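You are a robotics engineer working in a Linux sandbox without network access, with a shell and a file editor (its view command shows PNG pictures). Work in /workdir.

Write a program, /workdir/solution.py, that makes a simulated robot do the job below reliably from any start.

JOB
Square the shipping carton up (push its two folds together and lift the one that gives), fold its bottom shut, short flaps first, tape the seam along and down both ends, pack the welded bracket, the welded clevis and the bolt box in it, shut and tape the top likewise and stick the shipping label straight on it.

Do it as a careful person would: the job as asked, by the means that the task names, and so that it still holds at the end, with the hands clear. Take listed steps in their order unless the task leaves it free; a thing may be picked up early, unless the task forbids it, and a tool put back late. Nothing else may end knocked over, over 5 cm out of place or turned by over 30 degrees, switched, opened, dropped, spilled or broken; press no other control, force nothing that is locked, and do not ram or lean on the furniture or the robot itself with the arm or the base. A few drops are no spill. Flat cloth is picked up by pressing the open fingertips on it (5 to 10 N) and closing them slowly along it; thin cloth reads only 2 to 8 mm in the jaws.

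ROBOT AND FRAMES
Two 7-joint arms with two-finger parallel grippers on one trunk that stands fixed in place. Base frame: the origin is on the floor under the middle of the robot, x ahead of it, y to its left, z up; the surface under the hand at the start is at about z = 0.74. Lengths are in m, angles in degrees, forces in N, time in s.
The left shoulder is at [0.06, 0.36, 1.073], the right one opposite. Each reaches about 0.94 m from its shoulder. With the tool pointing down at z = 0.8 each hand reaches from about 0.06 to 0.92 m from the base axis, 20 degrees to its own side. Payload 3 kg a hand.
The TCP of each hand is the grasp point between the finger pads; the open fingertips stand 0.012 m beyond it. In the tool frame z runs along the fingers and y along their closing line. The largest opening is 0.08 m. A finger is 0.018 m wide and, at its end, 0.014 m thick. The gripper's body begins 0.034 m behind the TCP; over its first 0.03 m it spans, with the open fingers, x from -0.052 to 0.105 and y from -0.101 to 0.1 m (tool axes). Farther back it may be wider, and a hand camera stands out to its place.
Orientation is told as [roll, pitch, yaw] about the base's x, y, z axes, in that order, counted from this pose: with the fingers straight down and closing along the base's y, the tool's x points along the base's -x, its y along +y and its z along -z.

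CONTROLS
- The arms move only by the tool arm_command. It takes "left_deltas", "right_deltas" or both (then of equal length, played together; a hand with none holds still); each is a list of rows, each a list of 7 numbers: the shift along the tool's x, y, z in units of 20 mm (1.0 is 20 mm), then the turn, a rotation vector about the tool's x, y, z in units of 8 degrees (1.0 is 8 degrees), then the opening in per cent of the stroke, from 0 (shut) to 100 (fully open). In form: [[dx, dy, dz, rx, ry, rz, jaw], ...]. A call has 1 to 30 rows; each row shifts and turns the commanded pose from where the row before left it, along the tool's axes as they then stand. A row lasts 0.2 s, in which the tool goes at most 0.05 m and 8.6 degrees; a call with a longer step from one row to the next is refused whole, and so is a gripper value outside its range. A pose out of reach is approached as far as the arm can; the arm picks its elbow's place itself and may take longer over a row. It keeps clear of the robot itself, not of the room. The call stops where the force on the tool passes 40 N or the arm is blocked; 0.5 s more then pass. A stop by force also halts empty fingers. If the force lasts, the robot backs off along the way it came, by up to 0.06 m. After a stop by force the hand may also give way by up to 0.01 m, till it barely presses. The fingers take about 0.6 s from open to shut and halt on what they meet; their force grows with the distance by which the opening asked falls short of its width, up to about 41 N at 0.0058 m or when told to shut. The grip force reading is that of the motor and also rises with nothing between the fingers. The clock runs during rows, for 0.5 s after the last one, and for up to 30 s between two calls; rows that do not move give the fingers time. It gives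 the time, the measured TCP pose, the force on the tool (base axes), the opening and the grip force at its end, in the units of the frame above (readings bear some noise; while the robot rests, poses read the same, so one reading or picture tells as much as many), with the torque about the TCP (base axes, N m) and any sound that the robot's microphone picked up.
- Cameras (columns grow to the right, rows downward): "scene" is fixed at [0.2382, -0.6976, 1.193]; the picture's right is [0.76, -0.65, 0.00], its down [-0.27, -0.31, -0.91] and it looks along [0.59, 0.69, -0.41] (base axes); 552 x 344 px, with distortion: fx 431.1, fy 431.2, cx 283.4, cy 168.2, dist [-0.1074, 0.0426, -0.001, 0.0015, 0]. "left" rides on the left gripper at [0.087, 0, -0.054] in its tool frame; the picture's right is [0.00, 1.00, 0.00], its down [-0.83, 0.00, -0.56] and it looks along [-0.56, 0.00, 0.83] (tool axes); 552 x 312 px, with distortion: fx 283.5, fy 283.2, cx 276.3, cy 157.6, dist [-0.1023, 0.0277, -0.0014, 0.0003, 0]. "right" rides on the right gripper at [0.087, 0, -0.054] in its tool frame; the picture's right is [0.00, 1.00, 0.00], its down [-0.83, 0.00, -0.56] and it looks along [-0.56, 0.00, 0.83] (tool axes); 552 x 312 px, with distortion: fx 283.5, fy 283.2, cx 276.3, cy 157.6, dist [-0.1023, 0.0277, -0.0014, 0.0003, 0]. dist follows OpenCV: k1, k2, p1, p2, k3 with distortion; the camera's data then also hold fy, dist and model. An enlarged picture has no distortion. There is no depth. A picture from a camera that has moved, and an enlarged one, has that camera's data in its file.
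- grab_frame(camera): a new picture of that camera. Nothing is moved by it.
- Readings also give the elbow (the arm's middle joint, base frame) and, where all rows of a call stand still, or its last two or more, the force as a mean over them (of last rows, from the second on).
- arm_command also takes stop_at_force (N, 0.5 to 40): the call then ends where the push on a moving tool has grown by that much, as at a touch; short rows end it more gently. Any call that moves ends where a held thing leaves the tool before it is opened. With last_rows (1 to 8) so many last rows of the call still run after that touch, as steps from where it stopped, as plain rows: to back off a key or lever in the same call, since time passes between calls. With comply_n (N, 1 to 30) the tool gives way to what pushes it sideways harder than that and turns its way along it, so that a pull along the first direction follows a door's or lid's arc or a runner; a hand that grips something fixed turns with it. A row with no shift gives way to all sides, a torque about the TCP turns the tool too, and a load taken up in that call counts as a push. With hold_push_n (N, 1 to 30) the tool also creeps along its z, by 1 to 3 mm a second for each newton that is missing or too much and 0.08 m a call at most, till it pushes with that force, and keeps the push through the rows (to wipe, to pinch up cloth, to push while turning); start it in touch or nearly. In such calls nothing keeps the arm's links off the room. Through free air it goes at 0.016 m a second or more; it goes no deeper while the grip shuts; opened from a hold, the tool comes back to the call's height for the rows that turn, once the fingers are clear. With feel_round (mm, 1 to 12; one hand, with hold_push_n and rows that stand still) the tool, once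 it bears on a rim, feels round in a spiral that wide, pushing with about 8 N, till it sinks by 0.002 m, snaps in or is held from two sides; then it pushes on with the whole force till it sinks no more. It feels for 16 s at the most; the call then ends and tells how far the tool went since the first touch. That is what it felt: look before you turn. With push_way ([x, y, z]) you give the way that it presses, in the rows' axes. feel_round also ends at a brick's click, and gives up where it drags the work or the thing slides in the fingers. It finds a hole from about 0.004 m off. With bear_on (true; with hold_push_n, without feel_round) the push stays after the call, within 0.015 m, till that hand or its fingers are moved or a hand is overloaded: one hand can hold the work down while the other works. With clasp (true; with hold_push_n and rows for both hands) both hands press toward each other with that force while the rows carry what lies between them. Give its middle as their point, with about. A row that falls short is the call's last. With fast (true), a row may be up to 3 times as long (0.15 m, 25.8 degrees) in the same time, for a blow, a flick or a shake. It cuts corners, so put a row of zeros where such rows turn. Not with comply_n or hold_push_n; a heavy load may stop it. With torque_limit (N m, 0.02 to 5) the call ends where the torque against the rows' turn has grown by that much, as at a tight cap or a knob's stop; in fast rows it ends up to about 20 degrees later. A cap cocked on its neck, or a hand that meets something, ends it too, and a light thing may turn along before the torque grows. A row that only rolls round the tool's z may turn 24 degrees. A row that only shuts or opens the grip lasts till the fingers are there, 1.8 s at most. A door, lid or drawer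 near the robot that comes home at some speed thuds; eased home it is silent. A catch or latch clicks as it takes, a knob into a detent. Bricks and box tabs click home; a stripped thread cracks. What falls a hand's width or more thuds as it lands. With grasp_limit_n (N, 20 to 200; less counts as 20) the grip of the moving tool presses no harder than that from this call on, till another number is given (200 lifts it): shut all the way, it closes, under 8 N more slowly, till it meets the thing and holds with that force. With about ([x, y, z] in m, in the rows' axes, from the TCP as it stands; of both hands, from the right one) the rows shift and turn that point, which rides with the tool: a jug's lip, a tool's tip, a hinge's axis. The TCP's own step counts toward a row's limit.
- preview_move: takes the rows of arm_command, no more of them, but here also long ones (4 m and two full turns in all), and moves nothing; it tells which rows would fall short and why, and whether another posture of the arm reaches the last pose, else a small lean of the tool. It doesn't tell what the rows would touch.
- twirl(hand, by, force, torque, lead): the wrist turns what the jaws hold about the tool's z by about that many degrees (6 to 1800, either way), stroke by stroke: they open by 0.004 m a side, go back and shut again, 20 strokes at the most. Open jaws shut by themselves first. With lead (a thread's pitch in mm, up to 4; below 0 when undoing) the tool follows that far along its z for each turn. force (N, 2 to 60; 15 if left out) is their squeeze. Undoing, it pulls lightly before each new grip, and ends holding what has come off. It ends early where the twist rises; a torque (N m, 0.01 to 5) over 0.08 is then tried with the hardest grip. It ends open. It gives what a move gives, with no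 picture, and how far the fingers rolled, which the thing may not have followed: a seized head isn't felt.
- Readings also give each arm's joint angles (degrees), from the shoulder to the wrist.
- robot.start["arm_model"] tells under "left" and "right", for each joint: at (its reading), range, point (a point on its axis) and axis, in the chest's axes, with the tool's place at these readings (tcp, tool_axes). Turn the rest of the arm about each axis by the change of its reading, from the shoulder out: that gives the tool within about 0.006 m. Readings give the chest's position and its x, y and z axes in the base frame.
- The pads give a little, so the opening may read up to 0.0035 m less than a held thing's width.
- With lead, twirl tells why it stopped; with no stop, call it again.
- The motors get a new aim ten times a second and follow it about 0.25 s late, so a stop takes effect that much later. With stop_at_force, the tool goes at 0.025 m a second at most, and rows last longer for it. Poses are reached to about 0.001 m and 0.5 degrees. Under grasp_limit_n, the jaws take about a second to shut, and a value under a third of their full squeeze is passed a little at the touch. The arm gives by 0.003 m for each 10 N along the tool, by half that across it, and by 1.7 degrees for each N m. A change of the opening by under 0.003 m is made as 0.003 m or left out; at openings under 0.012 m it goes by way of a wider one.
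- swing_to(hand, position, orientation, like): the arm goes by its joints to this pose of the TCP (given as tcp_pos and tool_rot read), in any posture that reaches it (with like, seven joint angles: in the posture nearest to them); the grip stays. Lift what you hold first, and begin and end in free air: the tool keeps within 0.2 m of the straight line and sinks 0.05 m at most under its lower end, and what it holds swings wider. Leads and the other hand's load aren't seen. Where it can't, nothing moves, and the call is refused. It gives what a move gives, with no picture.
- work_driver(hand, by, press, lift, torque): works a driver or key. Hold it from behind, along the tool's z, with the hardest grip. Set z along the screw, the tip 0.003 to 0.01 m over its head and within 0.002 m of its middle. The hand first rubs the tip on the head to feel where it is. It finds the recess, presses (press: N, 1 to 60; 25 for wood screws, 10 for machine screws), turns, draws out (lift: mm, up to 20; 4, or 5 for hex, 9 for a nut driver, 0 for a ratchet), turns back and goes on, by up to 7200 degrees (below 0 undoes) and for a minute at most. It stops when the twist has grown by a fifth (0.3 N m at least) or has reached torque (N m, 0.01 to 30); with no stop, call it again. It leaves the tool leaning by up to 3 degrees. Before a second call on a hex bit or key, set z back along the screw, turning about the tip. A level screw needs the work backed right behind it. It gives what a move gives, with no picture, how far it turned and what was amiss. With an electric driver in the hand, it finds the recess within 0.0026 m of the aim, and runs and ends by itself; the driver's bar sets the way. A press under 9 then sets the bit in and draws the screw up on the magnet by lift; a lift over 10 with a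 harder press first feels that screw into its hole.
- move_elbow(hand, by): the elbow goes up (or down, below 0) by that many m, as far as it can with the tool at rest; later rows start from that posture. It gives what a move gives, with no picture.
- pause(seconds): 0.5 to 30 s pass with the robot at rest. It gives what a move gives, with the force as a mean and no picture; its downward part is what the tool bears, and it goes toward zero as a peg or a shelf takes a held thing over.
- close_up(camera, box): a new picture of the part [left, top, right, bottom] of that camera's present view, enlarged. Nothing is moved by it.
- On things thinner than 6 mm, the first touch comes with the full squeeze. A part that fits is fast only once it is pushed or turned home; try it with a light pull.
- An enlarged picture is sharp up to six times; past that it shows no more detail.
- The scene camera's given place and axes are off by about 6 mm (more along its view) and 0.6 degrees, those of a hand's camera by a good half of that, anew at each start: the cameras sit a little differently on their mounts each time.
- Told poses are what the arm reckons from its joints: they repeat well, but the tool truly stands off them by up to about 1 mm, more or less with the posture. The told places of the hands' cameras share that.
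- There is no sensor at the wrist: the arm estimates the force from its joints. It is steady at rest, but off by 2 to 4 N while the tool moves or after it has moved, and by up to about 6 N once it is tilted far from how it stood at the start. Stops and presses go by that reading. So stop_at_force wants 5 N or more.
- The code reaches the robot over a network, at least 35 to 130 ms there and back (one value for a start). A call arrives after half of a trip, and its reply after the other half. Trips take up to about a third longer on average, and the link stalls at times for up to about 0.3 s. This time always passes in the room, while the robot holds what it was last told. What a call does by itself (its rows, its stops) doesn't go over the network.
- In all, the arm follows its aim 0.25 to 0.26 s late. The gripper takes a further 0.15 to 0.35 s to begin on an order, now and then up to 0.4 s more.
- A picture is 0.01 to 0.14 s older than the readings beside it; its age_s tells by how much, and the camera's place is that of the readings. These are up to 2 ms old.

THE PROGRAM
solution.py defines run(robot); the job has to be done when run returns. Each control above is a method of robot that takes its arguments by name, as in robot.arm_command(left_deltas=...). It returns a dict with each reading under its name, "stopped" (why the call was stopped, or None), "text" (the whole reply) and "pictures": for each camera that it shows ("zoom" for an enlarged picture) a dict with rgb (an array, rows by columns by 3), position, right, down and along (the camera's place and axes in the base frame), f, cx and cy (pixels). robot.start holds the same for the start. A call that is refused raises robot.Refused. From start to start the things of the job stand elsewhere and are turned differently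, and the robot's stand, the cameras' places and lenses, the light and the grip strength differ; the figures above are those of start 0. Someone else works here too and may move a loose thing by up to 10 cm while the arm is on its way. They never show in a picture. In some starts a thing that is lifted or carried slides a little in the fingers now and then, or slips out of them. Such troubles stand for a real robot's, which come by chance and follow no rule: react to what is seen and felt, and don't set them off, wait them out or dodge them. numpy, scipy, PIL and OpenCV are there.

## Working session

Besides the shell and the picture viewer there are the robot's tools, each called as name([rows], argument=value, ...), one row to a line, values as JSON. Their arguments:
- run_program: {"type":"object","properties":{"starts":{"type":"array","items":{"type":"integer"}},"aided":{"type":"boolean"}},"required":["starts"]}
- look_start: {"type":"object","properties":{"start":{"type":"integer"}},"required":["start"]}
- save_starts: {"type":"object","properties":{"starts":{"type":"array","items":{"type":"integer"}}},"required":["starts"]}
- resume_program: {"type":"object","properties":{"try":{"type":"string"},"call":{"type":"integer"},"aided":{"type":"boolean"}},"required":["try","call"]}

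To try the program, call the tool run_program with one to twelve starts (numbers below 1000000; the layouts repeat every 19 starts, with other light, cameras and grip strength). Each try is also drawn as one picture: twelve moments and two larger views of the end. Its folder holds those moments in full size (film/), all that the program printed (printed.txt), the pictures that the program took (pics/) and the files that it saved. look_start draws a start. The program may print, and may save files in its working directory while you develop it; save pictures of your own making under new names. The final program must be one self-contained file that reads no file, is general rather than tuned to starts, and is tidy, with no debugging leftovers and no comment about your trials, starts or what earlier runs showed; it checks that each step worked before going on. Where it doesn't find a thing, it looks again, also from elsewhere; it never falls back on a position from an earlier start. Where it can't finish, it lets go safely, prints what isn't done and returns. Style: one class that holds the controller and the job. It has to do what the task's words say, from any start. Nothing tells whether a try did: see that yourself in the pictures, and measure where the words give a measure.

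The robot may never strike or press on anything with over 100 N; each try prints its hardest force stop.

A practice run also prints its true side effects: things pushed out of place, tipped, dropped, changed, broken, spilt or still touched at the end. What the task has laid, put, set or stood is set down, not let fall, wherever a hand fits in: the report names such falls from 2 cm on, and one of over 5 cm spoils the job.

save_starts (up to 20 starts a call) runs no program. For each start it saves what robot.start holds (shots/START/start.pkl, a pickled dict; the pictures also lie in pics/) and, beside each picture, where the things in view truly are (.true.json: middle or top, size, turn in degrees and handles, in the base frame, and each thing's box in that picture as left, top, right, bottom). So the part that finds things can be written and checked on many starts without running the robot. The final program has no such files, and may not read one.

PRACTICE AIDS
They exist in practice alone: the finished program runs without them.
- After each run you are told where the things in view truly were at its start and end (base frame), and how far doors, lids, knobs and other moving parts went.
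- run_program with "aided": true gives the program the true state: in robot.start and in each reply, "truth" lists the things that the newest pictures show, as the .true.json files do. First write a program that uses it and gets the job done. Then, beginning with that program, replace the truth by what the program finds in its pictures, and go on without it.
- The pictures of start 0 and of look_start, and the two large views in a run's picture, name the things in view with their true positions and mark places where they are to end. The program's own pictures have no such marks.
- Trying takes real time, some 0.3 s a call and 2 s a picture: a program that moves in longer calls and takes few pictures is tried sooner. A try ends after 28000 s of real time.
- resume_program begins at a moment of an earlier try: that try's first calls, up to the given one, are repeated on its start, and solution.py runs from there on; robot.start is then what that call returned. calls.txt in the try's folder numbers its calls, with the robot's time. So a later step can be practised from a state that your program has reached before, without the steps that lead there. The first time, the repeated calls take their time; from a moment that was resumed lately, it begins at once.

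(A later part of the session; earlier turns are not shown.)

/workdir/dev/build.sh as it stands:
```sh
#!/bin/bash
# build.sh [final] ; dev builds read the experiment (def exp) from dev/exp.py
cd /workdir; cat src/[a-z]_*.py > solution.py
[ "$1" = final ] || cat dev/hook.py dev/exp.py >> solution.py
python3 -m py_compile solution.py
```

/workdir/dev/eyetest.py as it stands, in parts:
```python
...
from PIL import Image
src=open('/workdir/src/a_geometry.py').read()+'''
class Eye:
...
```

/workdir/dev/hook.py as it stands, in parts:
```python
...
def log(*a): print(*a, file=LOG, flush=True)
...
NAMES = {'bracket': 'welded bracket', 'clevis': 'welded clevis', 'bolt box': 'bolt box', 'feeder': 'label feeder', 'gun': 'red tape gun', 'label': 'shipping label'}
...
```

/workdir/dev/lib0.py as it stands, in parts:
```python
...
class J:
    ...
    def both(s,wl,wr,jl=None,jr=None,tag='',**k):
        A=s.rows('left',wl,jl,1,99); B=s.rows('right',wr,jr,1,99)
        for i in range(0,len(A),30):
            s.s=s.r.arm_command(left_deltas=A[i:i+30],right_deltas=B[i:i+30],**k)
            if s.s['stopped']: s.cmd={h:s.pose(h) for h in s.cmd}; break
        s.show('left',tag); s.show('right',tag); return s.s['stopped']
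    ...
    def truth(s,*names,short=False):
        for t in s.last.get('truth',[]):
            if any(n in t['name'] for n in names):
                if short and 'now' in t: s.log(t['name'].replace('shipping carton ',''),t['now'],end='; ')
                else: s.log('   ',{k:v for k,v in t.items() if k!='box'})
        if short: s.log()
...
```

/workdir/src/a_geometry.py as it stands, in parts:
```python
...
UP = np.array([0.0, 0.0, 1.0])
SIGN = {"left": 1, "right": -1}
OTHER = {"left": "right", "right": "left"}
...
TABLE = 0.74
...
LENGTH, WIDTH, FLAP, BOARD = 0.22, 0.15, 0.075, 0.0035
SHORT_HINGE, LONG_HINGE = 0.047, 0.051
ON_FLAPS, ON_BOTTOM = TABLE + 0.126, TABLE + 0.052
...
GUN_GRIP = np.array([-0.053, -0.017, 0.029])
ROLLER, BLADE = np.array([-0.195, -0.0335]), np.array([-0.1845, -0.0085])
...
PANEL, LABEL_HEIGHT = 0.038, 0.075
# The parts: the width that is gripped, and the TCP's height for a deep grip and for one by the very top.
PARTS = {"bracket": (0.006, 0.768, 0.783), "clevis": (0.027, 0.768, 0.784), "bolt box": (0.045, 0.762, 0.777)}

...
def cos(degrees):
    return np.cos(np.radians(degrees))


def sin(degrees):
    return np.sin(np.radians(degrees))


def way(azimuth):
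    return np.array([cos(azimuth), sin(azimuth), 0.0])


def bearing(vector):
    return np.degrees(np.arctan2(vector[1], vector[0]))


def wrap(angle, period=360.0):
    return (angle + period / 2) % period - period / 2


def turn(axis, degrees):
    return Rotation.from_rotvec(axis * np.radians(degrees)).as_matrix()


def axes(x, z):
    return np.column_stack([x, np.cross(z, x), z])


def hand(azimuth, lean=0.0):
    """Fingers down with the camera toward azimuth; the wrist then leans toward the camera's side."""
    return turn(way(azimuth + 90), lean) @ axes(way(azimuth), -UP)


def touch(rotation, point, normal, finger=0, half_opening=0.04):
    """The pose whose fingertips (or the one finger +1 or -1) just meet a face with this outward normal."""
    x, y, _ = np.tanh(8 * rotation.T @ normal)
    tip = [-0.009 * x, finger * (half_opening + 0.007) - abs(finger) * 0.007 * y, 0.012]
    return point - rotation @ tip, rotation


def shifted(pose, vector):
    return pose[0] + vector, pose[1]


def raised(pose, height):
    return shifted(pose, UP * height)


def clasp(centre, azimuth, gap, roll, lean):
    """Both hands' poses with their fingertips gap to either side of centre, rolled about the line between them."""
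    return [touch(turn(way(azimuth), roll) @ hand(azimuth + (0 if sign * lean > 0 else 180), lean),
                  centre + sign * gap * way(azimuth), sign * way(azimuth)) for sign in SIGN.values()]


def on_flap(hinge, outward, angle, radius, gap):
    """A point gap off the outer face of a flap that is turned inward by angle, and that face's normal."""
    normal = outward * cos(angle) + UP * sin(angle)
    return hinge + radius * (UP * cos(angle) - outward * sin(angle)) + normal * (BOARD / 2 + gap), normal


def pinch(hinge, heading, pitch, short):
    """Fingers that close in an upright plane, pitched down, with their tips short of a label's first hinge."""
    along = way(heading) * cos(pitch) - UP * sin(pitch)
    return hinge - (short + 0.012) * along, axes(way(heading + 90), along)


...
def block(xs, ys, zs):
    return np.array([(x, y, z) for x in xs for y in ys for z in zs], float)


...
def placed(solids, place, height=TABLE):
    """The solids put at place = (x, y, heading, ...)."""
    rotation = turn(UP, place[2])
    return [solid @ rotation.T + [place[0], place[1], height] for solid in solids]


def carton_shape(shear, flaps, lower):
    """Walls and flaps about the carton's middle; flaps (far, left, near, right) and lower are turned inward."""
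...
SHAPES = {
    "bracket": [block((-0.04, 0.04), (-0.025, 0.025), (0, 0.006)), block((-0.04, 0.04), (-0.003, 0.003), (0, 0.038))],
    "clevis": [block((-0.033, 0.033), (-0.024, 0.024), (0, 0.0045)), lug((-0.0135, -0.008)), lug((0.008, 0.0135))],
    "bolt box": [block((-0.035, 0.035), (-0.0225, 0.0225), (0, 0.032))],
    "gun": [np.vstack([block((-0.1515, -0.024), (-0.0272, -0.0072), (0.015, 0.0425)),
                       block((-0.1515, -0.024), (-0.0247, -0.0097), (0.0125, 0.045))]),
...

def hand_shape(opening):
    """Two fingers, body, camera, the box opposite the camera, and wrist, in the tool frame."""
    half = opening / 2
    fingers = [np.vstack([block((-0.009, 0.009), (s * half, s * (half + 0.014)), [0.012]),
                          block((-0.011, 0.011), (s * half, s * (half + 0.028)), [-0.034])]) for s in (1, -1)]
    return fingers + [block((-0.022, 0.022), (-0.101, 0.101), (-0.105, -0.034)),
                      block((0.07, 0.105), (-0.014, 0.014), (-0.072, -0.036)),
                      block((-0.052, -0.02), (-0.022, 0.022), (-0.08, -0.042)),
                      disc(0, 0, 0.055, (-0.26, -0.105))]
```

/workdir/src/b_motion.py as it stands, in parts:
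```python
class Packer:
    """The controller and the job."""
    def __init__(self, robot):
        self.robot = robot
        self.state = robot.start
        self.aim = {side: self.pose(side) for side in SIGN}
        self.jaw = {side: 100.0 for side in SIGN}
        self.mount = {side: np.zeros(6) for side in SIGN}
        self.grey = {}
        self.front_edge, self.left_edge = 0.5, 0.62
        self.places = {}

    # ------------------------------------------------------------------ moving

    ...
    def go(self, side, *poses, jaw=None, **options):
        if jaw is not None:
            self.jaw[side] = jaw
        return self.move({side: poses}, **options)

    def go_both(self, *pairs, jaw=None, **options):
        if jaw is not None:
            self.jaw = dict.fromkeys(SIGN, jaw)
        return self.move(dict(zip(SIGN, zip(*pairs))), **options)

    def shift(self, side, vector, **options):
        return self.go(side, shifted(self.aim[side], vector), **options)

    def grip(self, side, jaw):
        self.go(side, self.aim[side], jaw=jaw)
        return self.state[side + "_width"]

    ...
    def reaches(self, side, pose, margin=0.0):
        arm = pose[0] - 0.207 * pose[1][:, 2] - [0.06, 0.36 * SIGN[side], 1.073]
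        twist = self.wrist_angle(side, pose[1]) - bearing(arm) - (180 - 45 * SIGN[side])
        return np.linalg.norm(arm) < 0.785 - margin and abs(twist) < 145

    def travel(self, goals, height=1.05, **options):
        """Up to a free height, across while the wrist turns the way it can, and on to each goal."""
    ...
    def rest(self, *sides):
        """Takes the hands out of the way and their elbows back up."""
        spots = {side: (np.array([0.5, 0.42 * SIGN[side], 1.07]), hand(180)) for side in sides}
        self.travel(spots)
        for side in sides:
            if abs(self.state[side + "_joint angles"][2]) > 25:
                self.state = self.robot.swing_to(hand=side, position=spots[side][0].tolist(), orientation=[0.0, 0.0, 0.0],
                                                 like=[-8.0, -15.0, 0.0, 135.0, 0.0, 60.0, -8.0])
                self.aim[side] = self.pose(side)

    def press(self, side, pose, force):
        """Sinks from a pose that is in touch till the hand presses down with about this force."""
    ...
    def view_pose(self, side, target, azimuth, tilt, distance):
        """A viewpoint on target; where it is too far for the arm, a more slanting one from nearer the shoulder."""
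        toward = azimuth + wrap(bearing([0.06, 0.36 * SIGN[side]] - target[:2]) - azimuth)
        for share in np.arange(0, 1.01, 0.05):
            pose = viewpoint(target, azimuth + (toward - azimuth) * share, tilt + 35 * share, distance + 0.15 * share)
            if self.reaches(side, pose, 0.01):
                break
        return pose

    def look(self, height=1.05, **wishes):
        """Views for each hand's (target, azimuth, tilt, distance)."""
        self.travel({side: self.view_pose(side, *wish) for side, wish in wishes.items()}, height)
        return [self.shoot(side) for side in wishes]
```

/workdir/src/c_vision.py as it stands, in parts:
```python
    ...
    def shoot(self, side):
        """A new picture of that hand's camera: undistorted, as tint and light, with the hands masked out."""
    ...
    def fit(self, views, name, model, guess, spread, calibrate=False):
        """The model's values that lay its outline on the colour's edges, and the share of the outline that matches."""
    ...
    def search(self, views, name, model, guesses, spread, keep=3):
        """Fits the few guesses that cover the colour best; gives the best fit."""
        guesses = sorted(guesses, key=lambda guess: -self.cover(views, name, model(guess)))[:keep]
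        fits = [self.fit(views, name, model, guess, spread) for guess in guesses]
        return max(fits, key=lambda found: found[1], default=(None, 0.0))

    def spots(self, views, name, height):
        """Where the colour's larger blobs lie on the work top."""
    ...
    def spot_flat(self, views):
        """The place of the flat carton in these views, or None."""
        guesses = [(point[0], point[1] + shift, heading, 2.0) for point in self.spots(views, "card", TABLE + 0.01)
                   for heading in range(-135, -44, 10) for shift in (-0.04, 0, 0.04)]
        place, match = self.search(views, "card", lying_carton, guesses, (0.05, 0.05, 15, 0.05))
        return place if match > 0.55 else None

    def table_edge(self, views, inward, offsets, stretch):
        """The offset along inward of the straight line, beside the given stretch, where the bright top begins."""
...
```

View /workdir/out/a.png

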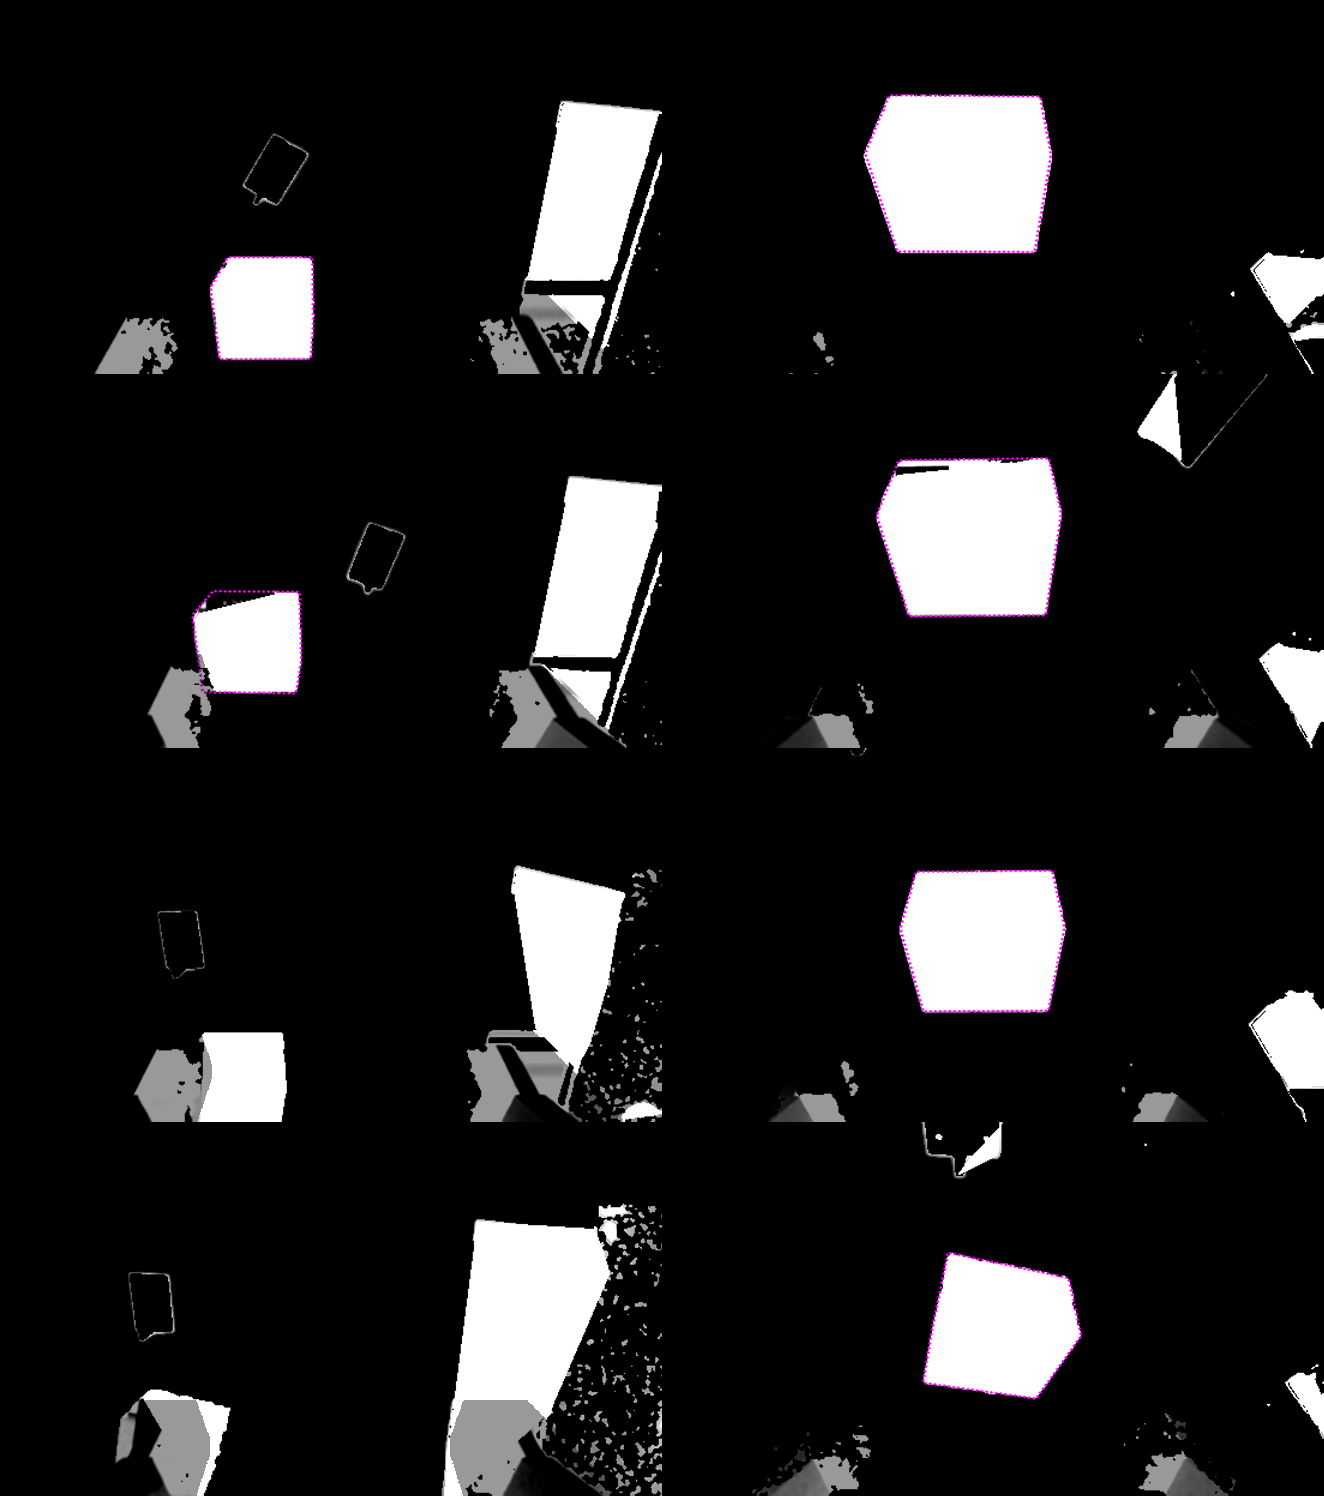

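```bash
cd /workdir; cat > src/d_find.py <<'E'
    # ------------------------------------------------------------------ finding

    def scan(self):
        """Views of the whole work top, a pair at a time."""
        for left, right, azimuth in ((0.12, -0.4, 180), (-0.02, -0.62, 160), (0.3, -0.15, 200), (0.12, -0.4, 130)):
            yield self.look(left=((0.72, left), azimuth, 22, 0.45), right=((0.72, right), 360 - azimuth, 22, 0.45))

    def find(self, name, side):
        """Looks for a thing where it was last seen, and then everywhere; notes its place."""
        for _ in range(3):
            if name in self.places:
                x, y, heading = self.places[name]
                wish = {"gun": ((x - 0.02, y, TABLE + 0.03), 260 + heading, 20, 0.26),
                        "feeder": ((x, y, TABLE + 0.07), 180 + heading, 35, 0.25)}.get(name, ((x, y), 180, 20, 0.28))
                place = self.spot(self.look(**{side: wish}), name)
                if place is not None:
                    self.places[name] = place
                    if np.hypot(place[0] - x, place[1] - y) < 0.03:
                        return place
                    continue
            self.places[name] = self.find_anywhere(name, lambda views: self.spot(views, name))
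        raise RuntimeError(f"the {name} can't be made out")

    @staticmethod
    def first_sight(name, sights):
        for place in sights:
            if place is not None:
                return place
        raise RuntimeError(f"the {name} isn't to be seen")

    def find_anywhere(self, name, spot):
        return self.first_sight(name, map(spot, self.scan()))

    def view_lying(self):
        x, y = self.places["carton"][:2]
        return self.look(left=((x, y + 0.13), 90, 35, 0.4), right=((x, y - 0.08), 290, 30, 0.38))

    def find_lying(self):
        """Notes the place and the shear of the carton while it lies on a long wall."""
        for _ in range(2):
            views = self.view_lying()
            x, y, heading, _ = self.places["carton"]
            guesses = [(x + dx, y + dy, heading, shear) for dx in (-0.06, 0, 0.06) for dy in (-0.06, 0, 0.06)
                       for shear in (2, 25, 50, 80)]
            place, match = self.search(views, "card", lying_carton, [self.places["carton"], *guesses], (0.04, 0.04, 10, 15))
            if match > 0.6:
                self.places["carton"] = place
                return place
            self.places["carton"] = self.find_anywhere("carton", self.spot_flat)
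        raise RuntimeError("the lying carton can't be made out")

    def standing_carton(self, values):
        """The upright carton; values are x, y, heading, shear and the upper flaps' angles (far, left, near, right)."""
        return placed(carton_shape(values[3], values[4:], 0 if self.level == ON_FLAPS else 90), values, self.level)

    def find_standing(self, shorts, longs, sides=SIGN):
        """Notes the place of the upright carton, whose flaps should stand about at these angles; gives their angles."""
        x, y, heading = self.places["carton"][:3]
        views = []
        for slant in (0, 35, -35):
            wishes = {side: (self.at(0, 0, -0.03), heading + 90 * SIGN[side] + 15 + slant, 45, 0.4) for side in sides}
            views += self.look(**wishes)
            guesses = [(x + dx, y + dy, heading + turned, 90, shorts, longs, shorts, longs)
                       for dx in (0, -0.05, 0.05) for dy in (0, -0.05, 0.05) for turned in (0, -20, 20)]
            values, match = self.search(views, "card", self.standing_carton, guesses, (0.03, 0.03, 10, 4, 15, 15, 15, 15))
            if match > 0.65 and len(views) > 1:
                self.places["carton"] = values[:4]
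                return values[4:]
        raise RuntimeError("the upright carton can't be made out")

    def at(self, x, y, h=0.0):
        """The point x along the upright carton, y to its left and h over its long hinges."""
        east, north, heading = self.places["carton"][:3]
        return np.array([east, north, self.level + LONG_HINGE + h]) + way(heading) * x + way(heading + 90) * y

    @property
    def heading(self):
        return self.places["carton"][2]

    def survey(self):
        """Finds the work top's edges and all things, and learns from the flat carton how the cameras sit."""
        views = next(self.scan())
        self.front_edge = self.table_edge(views, way(0), np.arange(0.44, 0.62, 0.002), np.arange(-0.5, 0.25, 0.01))
        self.left_edge = -self.table_edge(views, way(-90), np.arange(-0.58, -0.15, 0.002), np.arange(0.58, 0.86, 0.01))
        flat = self.spot_flat(views)
        self.places["carton"] = self.find_anywhere("carton", self.spot_flat) if flat is None else flat
        views += self.view_lying()
        values, match = self.fit(views, "card", lying_carton, self.places["carton"], (0.03, 0.03, 5, 0.05), calibrate=True)
        if match > 0.6:
            self.places["carton"], self.mount["left"], self.mount["right"] = values[:4], values[4:10], values[10:]
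        for name in ("gun", "feeder", *PARTS):
            place = self.spot(views, name)
            if place is None:
                self.find(name, "right" if name == "gun" else "left")
            else:
                self.places[name] = place

E
cat > src/e_parts.py <<'E'
    # ------------------------------------------------------------------ handling the parts

    def clearance(self, points, but):
        """How far the points keep from the work top and from the bounding boxes of all things but one."""
        gap = points[:, 2].min() - TABLE
        for name, place in self.places.items():
            if name != but:
                local = (points - [place[0], place[1], TABLE]) @ turn(UP, place[2])
                for solid in SHAPES.get(name) or CARTON_BOUNDS[self.level]:
                    gap = min(gap, np.maximum(solid.min(axis=0) - local, local - solid.max(axis=0)).max(axis=1).min())
        return gap

    def room(self, side, pose, name):
        """The clearance of a hand that is opened for the named part, at that pose and on its way there."""
        if not self.reaches(side, pose, 0.004):
            return -1.0
        points = hand_points(PARTS[name][0] + 0.026) @ pose[1].T + pose[0]
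        return min(self.clearance(points + UP * height, name) for height in (0, 0.04, 0.08))

    def grasps(self, name, place, packing):
        """Poses that hold a part across its width; for packing, those from which it hangs low enough."""
        _, deep, shallow = PARTS[name]
        if not packing:
            ways = [(lean, height, 0.0) for lean in (0, 20, -20, 35) for height in (deep, shallow - abs(lean) / 3000)]
        else:
            ways = [(30, 0.778, 0.025), (-30, 0.778, -0.025)] if name == "bolt box" else [(0, shallow, 0.0)]
        return [(np.array([place[0], place[1], height]) + way(azimuth) * aside, hand(azimuth, lean))
                for lean, height, aside in ways for azimuth in 180 + wrap(place[2], 180) + np.array([0, 180])]

    def best_grasp(self, side, name, place, packing):
        """The first grasp with ample room, else the one with the most; None if there is no room."""
        rated = [(min(self.room(side, pose, name), 0.012), pose) for pose in self.grasps(name, place, packing)]
        gap, pose = max(rated, key=lambda entry: entry[0])
        return pose if gap > 0.0015 else None

    def pick(self, side, name, packing):
        """Takes a part up after a last look from close above it; gives the grasp, or None if there is none now."""
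        width = PARTS[name][0]
        for _ in range(4):
            pose = self.best_grasp(side, name, self.places[name], packing)
            if pose is None:
                return None
            self.jaw[side] = 100
            self.travel({side: raised(pose, 0.11)}, 0.98)
            before, place = self.places[name], self.spot([self.shoot(side)], name)
            self.places[name] = self.find(name, side) if place is None else place
            if place is None or np.hypot(*(place - before)[:2]) > 0.012 or abs(wrap(place[2] - before[2], 180)) > 10:
                continue
            spin = turn(UP, wrap(place[2] - before[2], 180))
            pose = spin @ (pose[0] - [*before[:2], 0]) + [*place[:2], 0], spin @ pose[1]
            self.go(side, raised(pose, 0.06), jaw=(width + 0.026) / 0.0008)
            if not self.go(side, pose, stop_at_force=12) and abs(self.grip(side, 0) - width + 0.001) < 0.004:
                self.shift(side, UP * 0.03, step=0.01)
                return pose
            self.grip(side, (width + 0.026) / 0.0008)
            self.shift(side, UP * 0.1)
        raise RuntimeError(f"the {name} can't be gripped")

    def free_spot(self, side, name, grasp, least_y):
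        """A place left of least_y where this hand can put the part, best one where the right hand can pack it from."""
        place, choices = self.places[name], []
        spin = turn(UP, wrap(200 - bearing(grasp[1][:, 0])))
        heading = wrap(place[2] + bearing(spin[:, 0]), 180)
        for x in np.arange(self.front_edge + 0.045, 0.86, 0.025):
            for y in np.arange(least_y, self.left_edge - 0.04, 0.02):
                pose = spin @ (grasp[0] - [*place[:2], 0]) + [x, y, 0], spin @ grasp[1]
                if self.reaches(side, pose, 0.015):
                    space = self.clearance(np.array([[x, y, TABLE + 0.5]]) * [1, 1, 1], name, flat=True)
                    handy = self.reaches("right", self.grasps(name, (x, y, heading), True)[0], 0.02)
                    choices.append((min(space, 0.075) + 0.012 * handy + 0.002 * y - 0.002 * x, pose, (x, y, heading)))
        for _, pose, spot in sorted(choices, key=lambda choice: -choice[0]):
            if self.room(side, pose, name) > 0.003:
                return pose, np.array(spot)
        return None

    def relay(self, name, least_y):
        """Moves a part to a free spot left of least_y."""
        for side in SIGN:
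            grasp = self.best_grasp(side, name, self.places[name], False)
            if grasp is None or self.free_spot(side, name, grasp, least_y) is None:
                continue
            self.rest(OTHER[side])
            grasp = self.pick(side, name, False)
            if grasp is not None:
                pose, spot = self.free_spot(side, name, grasp, least_y) or (grasp, self.places[name])
                self.travel({side: raised(pose, 0.015)}, 0.87 if self.level is None else 0.92)
                self.go(side, raised(pose, -0.001), stop_at_force=8)
                self.places[name] = spot
                self.grip(side, (PARTS[name][0] + 0.026) / 0.0008)
                self.shift(side, UP * 0.1)
                return
        raise RuntimeError(f"no hand can move the {name}")

    def clear_parts(self, least_y):
        """Moves the parts that are in the way of the work on the carton."""
        for name in sorted(PARTS, key=lambda name: -self.places[name][1] if name in self.places else 0):
            if name in self.places and self.places[name][1] < least_y - 0.01 and self.places[name][0] < 0.79:
                self.repeat(lambda: self.relay(name, least_y), lambda: self.find(name, "left")[1] > least_y - 0.02)

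E
python3 - <<'E'
p='/workdir/src/e_parts.py'; s=open(p).read()
s=s.replace('''        """How far the points keep from the work top and from the bounding boxes of all things but one."""
        gap = points[:, 2].min() - TABLE
''','''        """How far the points keep from the bounding boxes of all things but one."""
        gap = 1.0
''')
s=s.replace('''        return min(self.clearance(points + UP * height, name) for height in (0, 0.04, 0.08))''','''        return min(points[:, 2].min() - TABLE, *(self.clearance(points + UP * height, name) for height in (0, 0.04, 0.08)))''')
s=s.replace('self.clearance(np.array([[x, y, TABLE + 0.5]]) * [1, 1, 1], name, flat=True)','self.clearance(np.array([[x, y, TABLE]]), name)')
open(p,'w').write(s)
p='/workdir/src/a_geometry.py'; s=open(p).read()
s=s.replace('''def hand_shape''','''# Boxes round the carton: lying, on its flaps, and on its bottom with the long flaps spread.
CARTON_BOUNDS = {None: [block((-0.187, 0.187), (-0.127, 0.127), (0, 0.012))],
                 ON_FLAPS: [block((-0.116, 0.116), (-0.081, 0.081), (0, 0.254))],
                 ON_BOTTOM: [block((-0.116, 0.116), (-0.081, 0.081), (0, 0.18)), block((-0.11, 0.11), (-0.153, 0.153), (0, 0.125))]}


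def hand_shape''').replace('''}


# Boxes round''','''}

# Boxes round''')
s=s.rstrip('\n')+'''


def hand_points(opening):
    """Points all over the hand, in the tool frame."""
    shares = np.linspace(0, 1, 9)[:, None, None, None]
    return np.vstack([(shares * solid[:, None] + (1 - shares) * solid).reshape(-1, 3) for solid in hand_shape(opening)[:5]])


'''
open(p,'w').write(s)
p='/workdir/src/b_motion.py'; s=open(p).read()
s=s.replace('''        self.places = {}
''','''        self.places = {}
        self.level = None
''')
s=s.replace('''        toward = azimuth + wrap(''','''        target = np.array([*target, TABLE][:3])
        toward = azimuth + wrap(''')
s=s.replace('''        self.travel(spots)
''','''        spots = {side: spot for side, spot in spots.items() if np.linalg.norm(spot[0] - self.aim[side][0]) > 0.01}
        if spots:
            self.travel(spots)
''')
open(p,'w').write(s)
E
cat > src/f_job.py <<'E'
    # ------------------------------------------------------------------ squaring the carton up

    def repeat(self, action, done, tries=3):
        """Does the action till done() finds that it has worked."""
        reason = "it has no effect"
        for _ in range(tries):
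            try:
                action()
            except RuntimeError as trouble:
                reason = str(trouble)
                self.let_go()
            if done():
                return
        raise RuntimeError(reason)

    def let_go(self):
        """Opens the hands a little and draws them up from whatever they touch."""
        for side in SIGN:
            self.aim[side] = self.pose(side)
            self.grip(side, min(100, self.state[side + "_width"] / 0.0008 + 25))
        self.go_both(*[[shifted(self.aim[side], -0.02 * self.aim[side][1][:, 2]) for side in SIGN]], step=0.01)
        self.go_both([raised(self.aim[side], max(0.0, 1.03 - self.aim[side][0][2])) for side in SIGN], step=0.03)

    def work_spot(self):
        """Where the upright carton is worked on: in reach of both hands, and with room for its flaps by the feeder."""
        feeder = np.vstack(placed(SHAPES["feeder"], self.places["feeder"]))
        return np.array([max(0.65, self.front_edge + 0.085), np.clip(feeder[:, 1].min() - 0.15, -0.27, -0.18), -10.0])

    def lay_out(self):
        """Draws the flat carton straight before the robot, where both hands reach its folds."""
        goal = np.array([self.front_edge + 0.085, max(self.places["carton"][1], -0.32), -90.0])
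        self.clear_parts(max(goal[1] + 0.36, self.work_spot()[1] + 0.28))
        for _ in range(6):
            place = self.find_lying()
            miss = goal - place[:3]
            if np.abs(miss[:2]).max() < 0.015 and abs(miss[2]) < 5:
                return
            poses = [(np.array([*(place[:2] + miss[:2] * share), TABLE + 0.018]), hand(place[2] + miss[2] * share + 270))
                     for share in np.linspace(0, 1.12, 12)]
            self.rest("left")
            self.jaw["right"] = 100
            self.travel({"right": raised(poses[0], 0.02)}, 0.9)
            self.go("right", poses[0], step=0.004)
            self.go("right", *poses[1:], step=0.01)
            self.shift("right", UP * 0.05, step=0.02)
        raise RuntimeError("the flat carton can't be drawn into reach")

    def open_tube(self):
        """Pushes the folds together, lifts the right one and takes it over the top, well past square."""
        x, y, heading, shear = self.places["carton"]
        along, shear = way(heading), max(shear, 2.0)
        fold = np.array([x, y, TABLE]) - along * (LENGTH + WIDTH * cos(shear)) / 2

        def poses(angle, squeeze):
            away = max(0.0, 0.041 - 0.058 * cos(angle) / sin(angle)) - squeeze * max(0.0, cos(angle))
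            leave = np.clip((angle - 95) / 25, 0, 1)
            left = fold - along * (0.008 + away + 0.1 * leave) + UP * (0.014 + 0.12 * leave ** 2)
            right = fold + along * (LENGTH + 0.0105) + UP * 0.014 + (WIDTH - squeeze) * (along * cos(angle) + UP * sin(angle))
            return (left, hand(heading + 180, 6)), (right, hand(heading, 6))

        self.jaw = dict.fromkeys(SIGN, 60)
        self.travel({side: raised(pose, 0.05) for side, pose in zip(SIGN, poses(shear, -0.007))}, 0.98)
        if self.go_both(poses(shear, -0.007), stop_at_force=12):
            raise RuntimeError("a finger came down on the carton")
        self.go_both(poses(shear, 0.0))
        angle, squeeze = shear, 0.0
        schedule = [(2, 12), (2.5, 22), (5, 24), (10, 24), (15, 22), (20, 20), (27, 16), (34, 14),
                    *[(goal, 13) for goal in range(41, 98, 7)], (103, 12), (111, 10), (120, 8), (130, 6), (138, 5), (110, 5), (95, 4)]
        for goal, force in schedule:
            if goal < shear:
                continue
            push = self.force("right") @ (along * cos(angle) + UP * sin(angle))
            harder = np.clip((force - push) / 2200, -0.006, 0.008)
            self.go_both(*[poses(angle + (goal - angle) * t, squeeze + harder * t) for t in (0.25, 0.5, 0.75, 1)])
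            angle, squeeze = goal, squeeze + harder
            if angle == 34 and np.linalg.norm(self.pose("right")[0] - self.pose("left")[0]) > 0.377:
                self.go_both(*[poses(back, squeeze) for back in np.linspace(34, 2, 12)], poses(2, -0.007), step=0.01)
                raise RuntimeError("the fold doesn't give")
        self.shift("right", along * 0.005 + UP * 0.03, step=0.005)

    def stand_up(self):
        """Clasps the lying tube by its ends and stands it on its top flaps."""
        x, y, heading, _ = self.places["carton"]
        start = np.array([x, y, TABLE + 0.085])
        end = np.array([x + 0.008, max(self.work_spot()[1], -0.245), ON_FLAPS - 0.0005])
        high = [1, 1, 0] * end + UP * 0.915

        def hold(centre, gap, roll, azimuth=90):
            return clasp(centre, azimuth, gap, roll, 48)

        self.jaw = dict.fromkeys(SIGN, 70)
        self.travel(dict(zip(SIGN, hold(start + UP * 0.06, 0.144, -45, heading + 180))), 0.98)
        self.go_both(hold(start, 0.129, -45, heading + 180))
        self.go_both(hold(start, 0.108, -45, heading + 180), step=0.003)
        self.go_both(hold(start + UP * 0.09, 0.108, -45, heading + 180), hold(high, 0.108, -45), step=0.02)
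        self.go_both(*[hold(high, 0.108, roll) for roll in range(-39, 46, 6)])
        self.go_both(hold(end, 0.108, 45), step=0.01)
        self.level, self.places["carton"] = ON_FLAPS, np.array([x, end[1], -90.0, 90.0])
        self.go_both(hold(end, 0.134, 45), step=0.005)
        self.go_both(hold(end + UP * 0.15, 0.154, 0))

    def square_up(self):
        self.lay_out()
        self.repeat(self.open_tube, lambda: self.find_lying()[3] > 70)
        self.stand_up()

    # ------------------------------------------------------------------ folding the flaps

    def on_short(self, sign, angle, gap, radius=0.052, y=0.0):
        return on_flap(self.at(sign * (LENGTH + BOARD) / 2, y, SHORT_HINGE - LONG_HINGE), sign * way(self.heading), angle, radius, gap)

    def on_long(self, sign, angle, gap, radius, x=0.0):
        return on_flap(self.at(x, sign * (WIDTH + BOARD) / 2), sign * way(self.heading + 90), angle, radius, gap)

    def push_long(self, sign, angle, gap=0.0):
        """The pose that pushes the left (+1) or right (-1) long flap to this angle."""
        rotation = hand(self.heading + 90 * sign, np.interp(angle, (-30, 0), (35, 52)))
        return touch(rotation, *self.on_long(sign, angle, gap, np.interp(angle, (0, 50), (0.066, 0.052))))

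    def crease_both_shorts(self):
        """Folds both short flaps of the crosswise tube well over at once, so that they stay leaning in."""
        def poses(angle, gap=0.0):
            rotations = {sign: hand(self.heading + 22 - 90 * sign) for sign in (-1, 1)}
            return [touch(rotation, *self.on_short(sign, angle, gap), -np.sign(sign * rotation[:, 1] @ way(self.heading)))
                    for sign, rotation in rotations.items()]

        self.jaw = dict.fromkeys(SIGN, 100)
        self.travel(dict(zip(SIGN, poses(0, 0.013))), 1.07)
        self.go_both(poses(0), step=0.01)
        self.go_both(*[poses(angle) for angle in range(5, 121, 5)])
        self.go_both(*[poses(angle, 0.003) for angle in range(111, 54, -8)])
        self.go_both([raised(pose, 0.08) for pose in poses(55, 0.003)])

    def turn_carton(self):
        """Pinches the near long flap and slides the tube round to the work spot, its seam pointing away."""
        start, goal = self.places["carton"][:3], self.work_spot()
        arm = -way(start[2] + 90) * (WIDTH + BOARD) / 2
        steps = [start, (start[0], goal[1], start[2]), *np.linspace((start[0], goal[1], start[2]), (start[0], *goal[1:]), 17), goal]
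        poses = [(np.array([x, y, 0.972]) + turn(UP, heading - start[2]) @ arm, hand(heading)) for x, y, heading in steps]
        self.rest("left")
        self.jaw["right"] = 40
        self.travel({"right": raised(poses[0], 0.05)})
        self.go("right", poses[0], step=0.02)
        self.grip("right", 0)
        self.go("right", *poses[1:], step=0.01)
        self.places["carton"] = np.array([*goal, 90.0])
        self.grip("right", 60)
        self.shift("right", UP * 0.07)

    def shut_longs(self, start):
        """Holds the short flaps down, folds the long ones over them and leaves the left hand holding both."""
        between = hand(self.heading - 90)
        self.jaw = dict.fromkeys(SIGN, 100)
        self.travel({"left": raised(self.push_long(1, start, 0.03), 0.1), "right": (self.at(0, -0.04, 0.13), between)})
        self.go_both((self.push_long(1, start, 0.01), (self.at(0, -0.04, 0.06), between)), step=0.02)
        self.go("right", (self.at(0, -0.04, -0.008), between), step=0.008)
        self.go("left", *[self.push_long(1, angle) for angle in np.arange(start, 28.5, 4)])
        self.shift("right", UP * 0.13, step=0.02)
        self.go("right", raised(self.push_long(-1, start, 0.03), 0.1), self.push_long(-1, start, 0.008), step=0.025)
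        self.go("right", *[self.push_long(-1, angle) for angle in np.arange(start, 28.5, 4)])
        self.go_both(*[(self.push_long(1, angle), self.push_long(-1, angle)) for angle in range(33, 94, 5)])
        self.grip("right", 60)
        self.press("right", self.push_long(-1, 93), 10)
        self.go("left", *[self.push_long(1, angle, 0.003) for angle in (80, 65, 50, 35, 18)])
        self.go("left", raised(self.push_long(1, 18, 0.01), 0.02), jaw=0)
        slanted = hand(self.heading + 150, 25)
        finger = np.sign(slanted[:, 1] @ way(self.heading + 90))
        self.go("left", *[touch(slanted, *self.on_long(1, angle, gap, 0.056, -0.07), finger, 0)
                          for angle, gap in [(18, 0.012), *((angle, 0) for angle in range(18, 89, 5))]])
        across = self.at(-0.075, 0, 0.002) - slanted @ [0.009, 0, 0.012], slanted
        self.go("left", raised(across, 0.001), jaw=45, step=0.005)
        self.press("left", across, 11)
        self.shift("right", [0, -0.02, 0.1], step=0.02)

    def fold_bottom(self):
        self.find_standing(0, 0)
        self.crease_both_shorts()
        self.find_standing(58, 0)
        self.turn_carton()
        self.find_standing(58, 0)
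        self.shut_longs(0)

    def crease_each_short(self):
        """Folds the short flaps of the packed carton well over in turn, while the left hand holds its rim."""
        def pose(sign, angle, gap=0.0):
            return touch(hand(self.heading + 180), *self.on_short(sign, angle, gap, np.interp(angle, (0, 50), (0.066, 0.052)), -0.025))

        rim = touch(hand(self.heading + 90, 45), self.at(0, 0.074, 0.002), UP)
        self.jaw = {"left": 5, "right": 60}
        self.travel({"left": raised(rim, 0.01)})
        self.go("left", raised(rim, -0.009), step=0.004)
        for sign in (-1, 1):
            self.travel({"right": pose(sign, 0, 0.012)}, 0.96)
            self.go("right", *[pose(sign, angle) for angle in range(0, 121, 5)])
            self.go("right", *[pose(sign, angle, 0.004) for angle in range(107, 54, -13)])
        self.go_both([raised(self.aim[side], 0.1) for side in SIGN])

    def raise_longs(self):
        """Brings the spread long flaps upright, from where they spring back only a little."""
        def poses(outward, gap=0.0):
            if outward < 35:
                return [touch(hand(self.heading + 90 * sign, 35), *self.on_long(sign, -outward, gap, 0.066)) for sign in (1, -1)]
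            rotations = {sign: hand(self.heading + 90 * sign, 35) for sign in (1, -1)}
            return [(self.on_long(sign, -outward, -BOARD / 2, FLAP)[0] + sign * way(self.heading + 90) * (gap - 0.001)
                     - rotation @ [-0.009, 0, 0.003], rotation) for sign, rotation in rotations.items()]

        self.jaw = dict.fromkeys(SIGN, 80)
        self.travel(dict(zip(SIGN, poses(78, 0.013))), 0.97, step=0.03)
        self.go_both(*[poses(outward) for outward in np.linspace(78, 0, 20)])
        self.go_both(*[poses(outward, outward / 4400) for outward in np.linspace(6, 35, 6)])
        self.go_both([raised(pose, 0.08) for pose in poses(35, 0.008)])

    def fold_top(self):
        self.find_standing(0, -78)
        self.rest("left", "right")
        self.crease_each_short()
        self.raise_longs()
        self.find_standing(60, -27)
        self.shut_longs(-32)

    # ------------------------------------------------------------------ taping

    def gun_pose(self, x, h, pitch, normal=90, force=0.0, point=ROLLER, y=0.0):
        """The pose that puts a point of the gun at (x, h) over the seam and presses with force against the normal."""
        outward = np.array([cos(normal), sin(normal)])
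        frame = np.array([[-sin(pitch), cos(pitch)], [cos(pitch), sin(pitch)]])
        lever = frame @ point
        across = np.array([-lever[1], lever[0]])
        give = force * (0.00042 * outward + 0.022 * across * (across @ outward))
        x, h = np.array([x, h]) - give - lever
        return self.at(x, y, h + 0.0005), axes(UP * cos(pitch) - way(self.heading) * sin(pitch), way(self.heading + 90))

    def take_gun(self):
        """Grips the gun by its handle and lifts it; gives the grasp."""
        x, y, heading = self.find("gun", "right")
        grasp = np.array([x, y, TABLE]) + turn(UP, heading) @ GUN_GRIP, hand(heading + 180)
        self.jaw["right"] = 100
        self.travel({"right": raised(grasp, 0.06)}, 0.92)
        self.go("right", grasp, stop_at_force=12)
        self.grip("right", 0)
        self.shift("right", UP * 0.2, step=0.03)
        return grasp

    def draw_tape(self):
        """Rolls the tape up the far end, along the seam and down the near end, and cuts it there."""
        gun = self.gun_pose
        self.go("right", (self.at(-0.03, -0.22) * [1, 1, 0] + UP * 1.03, gun(0, 0, 60)[1]), gun(0.135, 0.08, 5, y=-0.1),
                gun(0.14, 0.03, -5))
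        self.go("right", gun(0.135, -0.07, -10), gun(0.1235, -0.07, -10, 0, 8), step=0.008)
        self.go("right", gun(0.1235, -0.002, -10, 0, 8), step=0.008)
        self.go("right", *[gun(0.111 + 0.0125 * cos(a), 0.0125 * sin(a), -10, a, 6) for a in range(10, 91, 10)], step=0.008)
        self.go("right", gun(0.09, 0.012, -8, 90, 8), gun(0, 0.012, 0, 90, 8), step=0.008)
        self.shift("left", UP * 0.03, step=0.01)
        hold = touch(hand(self.heading + 90, 45), *self.on_long(1, 90, 0, 0.027))
        self.go("left", shifted(self.aim["left"], way(self.heading + 90) * 0.06), raised(hold, 0.03), jaw=100)
        self.go("left", raised(hold, -0.001), step=0.01)
        self.press("left", hold, 15)
        self.go("right", gun(-0.05, 0.012, 10, 90, 8), gun(-0.107, 0.012, 20, 90, 8), step=0.008)
        self.go("right", gun(-0.115, 0.013, 25), gun(-0.127, 0.008, 35), gun(-0.132, -0.006, 48), gun(-0.132, -0.02, 48), step=0.008)
        self.go("right", gun(-0.118, -0.02, 48), step=0.008)
        self.go("right", gun(-0.118, -0.06, 48), step=0.008)
        for pitch in (41, 33):
            self.go("right", gun(-0.1135, -0.035, pitch, 180, 6, BLADE), step=0.008)
        self.go("right", gun(-0.16, -0.05, 33), gun(-0.17, 0.05, 10), step=0.012)
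        self.shift("left", UP * 0.08)
        self.go("right", gun(-0.05, 0.08, 0), gun(-0.05, 0.08, 0, y=-0.15),
                (self.at(-0.03, -0.22) * [1, 1, 0] + UP * 1.03, gun(0, 0, 60)[1]))

    def return_gun(self, grasp):
        self.go("right", raised(grasp, 0.22), raised(grasp, 0.02))
        self.go("right", raised(grasp, -0.002), stop_at_force=10)
        self.grip("right", 100)
        self.shift("right", UP * 0.15)

    def tape(self):
        self.find_standing(90, 90, ["right"])
        grasp = self.take_gun()
        self.draw_tape()
        self.return_gun(grasp)
        self.find_standing(90, 90)

    # ------------------------------------------------------------------ packing

    def flip(self):
        """Clasps the carton by its long walls and turns it end over end onto its taped bottom."""
        goal = self.work_spot()
        start = self.at(0, 0) * [1, 1, 0] + UP * 0.845
        high, end = np.array([*goal[:2], 0.94]), np.array([*goal[:2], 0.827])

        def hold(centre, gap, roll, heading=goal[2]):
            return clasp(centre, heading + 90, gap, -roll, np.interp(roll, (0, 90, 120, 180), (-60, -80, -90, -135)))

        self.rest("left", "right")
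        self.jaw = dict.fromkeys(SIGN, 60)
        self.travel({side: (self.at(0, 0.22 * sign, 0.12), hand(180 + 55 * sign)) for side, sign in SIGN.items()})
        self.go_both(hold(start + UP * 0.15, 0.14, 0, self.heading), hold(start, 0.095, 0, self.heading))
        self.go_both(hold(start, 0.072, 0, self.heading), step=0.003)
        self.go_both(hold(start + UP * 0.05, 0.072, 0, self.heading), hold(high, 0.072, 0), step=0.02)
        self.go_both(*[hold(high, 0.072, roll) for roll in range(5, 181, 5)])
        self.go_both(hold(end + UP * 0.02, 0.072, 180), step=0.015)
        self.go_both(hold(end - UP * 0.004, 0.072, 180), step=0.003, stop_at_force=6)
        self.level, self.places["carton"] = ON_BOTTOM, np.array([*goal, 90.0])
        self.go_both([shifted(self.aim[side], way(goal[2] + 90) * 0.028 * sign) for side, sign in SIGN.items()], step=0.005)
        self.go_both(hold(end + UP * 0.15, 0.13, 180))

    def spread(self):
        """Bends both long flaps far out, so that a hand can come down on the rim."""
        def poses(outward, gap=0.0):
            contacts = {sign: self.on_long(sign, -outward, -BOARD - gap, 0.058) for sign in (1, -1)}
            return [touch(hand(self.heading + 90 * sign, 22), point, -normal) for sign, (point, normal) in contacts.items()]

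        self.jaw = dict.fromkeys(SIGN, 80)
        self.travel(dict(zip(SIGN, poses(0, 0.012))), 0.98, step=0.03)
        self.go_both(*[poses(outward) for outward in range(0, 146, 5)])
        self.go_both(*[poses(outward) for outward in range(138, 84, -7)])
        self.go_both([raised(pose, 0.08) for pose in poses(89)])

    def put_in(self, name):
        """Brings a part into the right hand's reach, takes it and lowers it into its corner of the carton."""
        for _ in range(4):
            self.find(name, "left" if self.places[name][1] > 0.15 else "right")
            if self.best_grasp("right", name, self.places[name], True) is None:
                self.relay(name, self.places["carton"][1] + 0.28)
                continue
            self.rest("left")
            if self.pick("right", name, True) is not None:
                break
        else:
            raise RuntimeError(f"the {name} can't be brought into reach")
        x, y, azimuth = {"bracket": (0.046, 0.029, 180), "clevis": (0.044, -0.033, 180), "bolt box": (-0.046, 0, 0)}[name]
        pose = self.at(x, y, -0.036), hand(self.heading + azimuth)
        self.travel({"right": raised(pose, 0.12)}, 0.97, step=0.03)
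        self.go("right", raised(pose, 0.03), step=0.02)
        self.go("right", pose, step=0.004)
        self.grip("right", (PARTS[name][0] + 0.01) / 0.0008)
        self.shift("right", UP * 0.17, step=0.03)
        del self.places[name]

    def turn_over(self):
        self.flip()
        self.find_standing(0, 0)
        self.spread()

    def pack(self):
        for name in PARTS:
            self.find_standing(0, -78)
            self.put_in(name)

    # ------------------------------------------------------------------ labelling

    def label(self):
        """Peels the label off its feeder, lays it along the seam, far end first, and presses it on."""
        self.rest("right")
        place = self.find("feeder", "left")
        heading = place[2]
        hinge = np.array([place[0], place[1], TABLE + LABEL_HEIGHT + 0.001]) - way(heading) * PANEL / 2
        grasp = pinch(hinge, heading, 36, 0.022)
        self.jaw["left"] = 60
        self.travel({"left": shifted(grasp, -way(heading) * 0.07 + UP * 0.06)})
        self.go("left", shifted(grasp, -way(heading) * 0.05), step=0.02)
        self.go("left", grasp, step=0.01)
        self.grip("left", 0)
        self.go("left", *[shifted(grasp, -way(heading) * back + UP * up) for back, up in ((0.005, 0.02), (0.015, 0.05), (0.03, 0.12))], step=0.01)

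        def lay(slope):
            hinge = self.at(1.5 * PANEL, 0, 0.002) + 2 * PANEL * (UP * sin(slope) - way(self.heading) * cos(slope))
            return pinch(hinge, self.heading, np.interp(slope, (0, 50), (55, 33)), 0.026)

        self.go("left", raised(lay(50), 0.06))
        self.go("left", raised(lay(50), 0.01), step=0.02)
        self.go("left", *[lay(slope) for slope in range(50, -1, -5)], step=0.005)
        self.grip("left", 12)
        self.shift("left", -0.036 * self.aim["left"][1][:, 2], step=0.004)
        self.shift("left", [-0.03, 0, 0.06])
        self.rest("left")
        self.jaw["right"] = 50
        for panel in (1, 0, -1):
            pad = touch(hand(self.heading + 180), self.at(panel * PANEL, 0, 0.002), UP)
            self.travel({"right": raised(pad, 0.006)}, 0.88, step=0.02)
            self.go("right", raised(pad, -0.004), step=0.002)
        self.shift("right", UP * 0.05, step=0.02)

    def steps(self):
        return [("look round", self.survey), ("square the carton up", self.square_up),
                ("fold the bottom shut", self.fold_bottom), ("tape the bottom", self.tape),
                ("turn the carton over", self.turn_over), ("pack the parts", self.pack),
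                ("fold the top shut", self.fold_top), ("tape the top", self.tape), ("stick the label on", self.label)]

    def work(self):
        steps = self.steps()
        for index, (_, step) in enumerate(steps):
            try:
                step()
            except (RuntimeError, self.robot.Refused) as trouble:
                print(f"Stopped, since {trouble}. Not done: " + ", ".join(name for name, _ in steps[index:]))
                self.let_go()
                break
        self.rest("left", "right")


def run(robot):
    Packer(robot).work()
E
cat > dev/exp.py <<'E'
def exp(j, px, cfg):
    def watch(name):
        f = getattr(j, name)
        def wrapped(*a, **k):
            r = f(*a, **k)
            show = lambda v: None if v is None else np.round(v, 4)
            if name in ('find_lying', 'find_standing'):
                log('  >>', name, a, show(j.places['carton']), show(r) if name == 'find_standing' else '', 'match %.2f' % j.last_match)
                t = px.truth.get('shipping carton')
                if t: log('     truth', t['centre'], t['yaw'], t.get('tilt'), {k[16:].replace(' flap', ''): v['now'] for k, v in px.truth.items() if 'now' in v and 'carton' in k})
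            elif name == 'search': j.last_match = r[1]
            elif name == 'spot':
                t = px.truth.get(NAMES[a[1]]); log('  >> spot', a[1], show(r), 'match %.2f' % j.last_match, 'truth', t and (t['centre'], t['yaw'], t.get('tilt')))
            return r
        setattr(j, name, wrapped)
    for name in ('find_lying', 'find_standing', 'search', 'spot'): watch(name)
    lg = j.let_go
    def let_go(): log('  !! LET GO', traceback.format_exc()[-400:]); lg()
    j.let_go = let_go
    steps = j.steps()
    for i in range(cfg.get('first', 0), cfg.get('last', 99) + 1):
        if i >= len(steps): break
        pickle.dump({'n': px.n, 'vars': {k: v for k, v in j.__dict__.items() if k not in ('robot', 'state') and not callable(v)}}, open(f'state{i}.pkl', 'wb'))
        log(f'==== step {i} {steps[i][0]} after call {px.n}', {k: np.round(v, 3).tolist() for k, v in j.places.items()}, j.front_edge, j.left_edge)
        steps[i][1]()
    pickle.dump({'n': px.n, 'vars': {k: v for k, v in j.__dict__.items() if k not in ('robot', 'state') and not callable(v)}}, open(f'state{i+1}.pkl', 'wb'))
    log('==== end after call', px.n)
    j.rest('left', 'right')
E
echo '{"last":2}' > out/cfg.json; dev/build.sh
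```

```text
(no output)
```

```bash
cd /workdir; sed -i 's/heading + 90 \* SIGN\[side\] + 15 + slant, 45, 0.4)/100 * SIGN[side] + 20 * (side == "right") + slant, 45, 0.4)/' src/d_find.py; python3 - <<'E'
p='/workdir/src/d_find.py'; s=open(p).read()
s=s.replace('100 * SIGN[side] + 20 * (side == "right") + slant','190 - 90 * SIGN[side] + slant')
open(p,'w').write(s)
E
dev/build.sh; grep -n "190 - 90" solution.py
```

```text
571:            wishes = {side: (self.at(0, 0, -0.03), 190 - 90 * SIGN[side] + slant, 45, 0.4) for side in sides}
```

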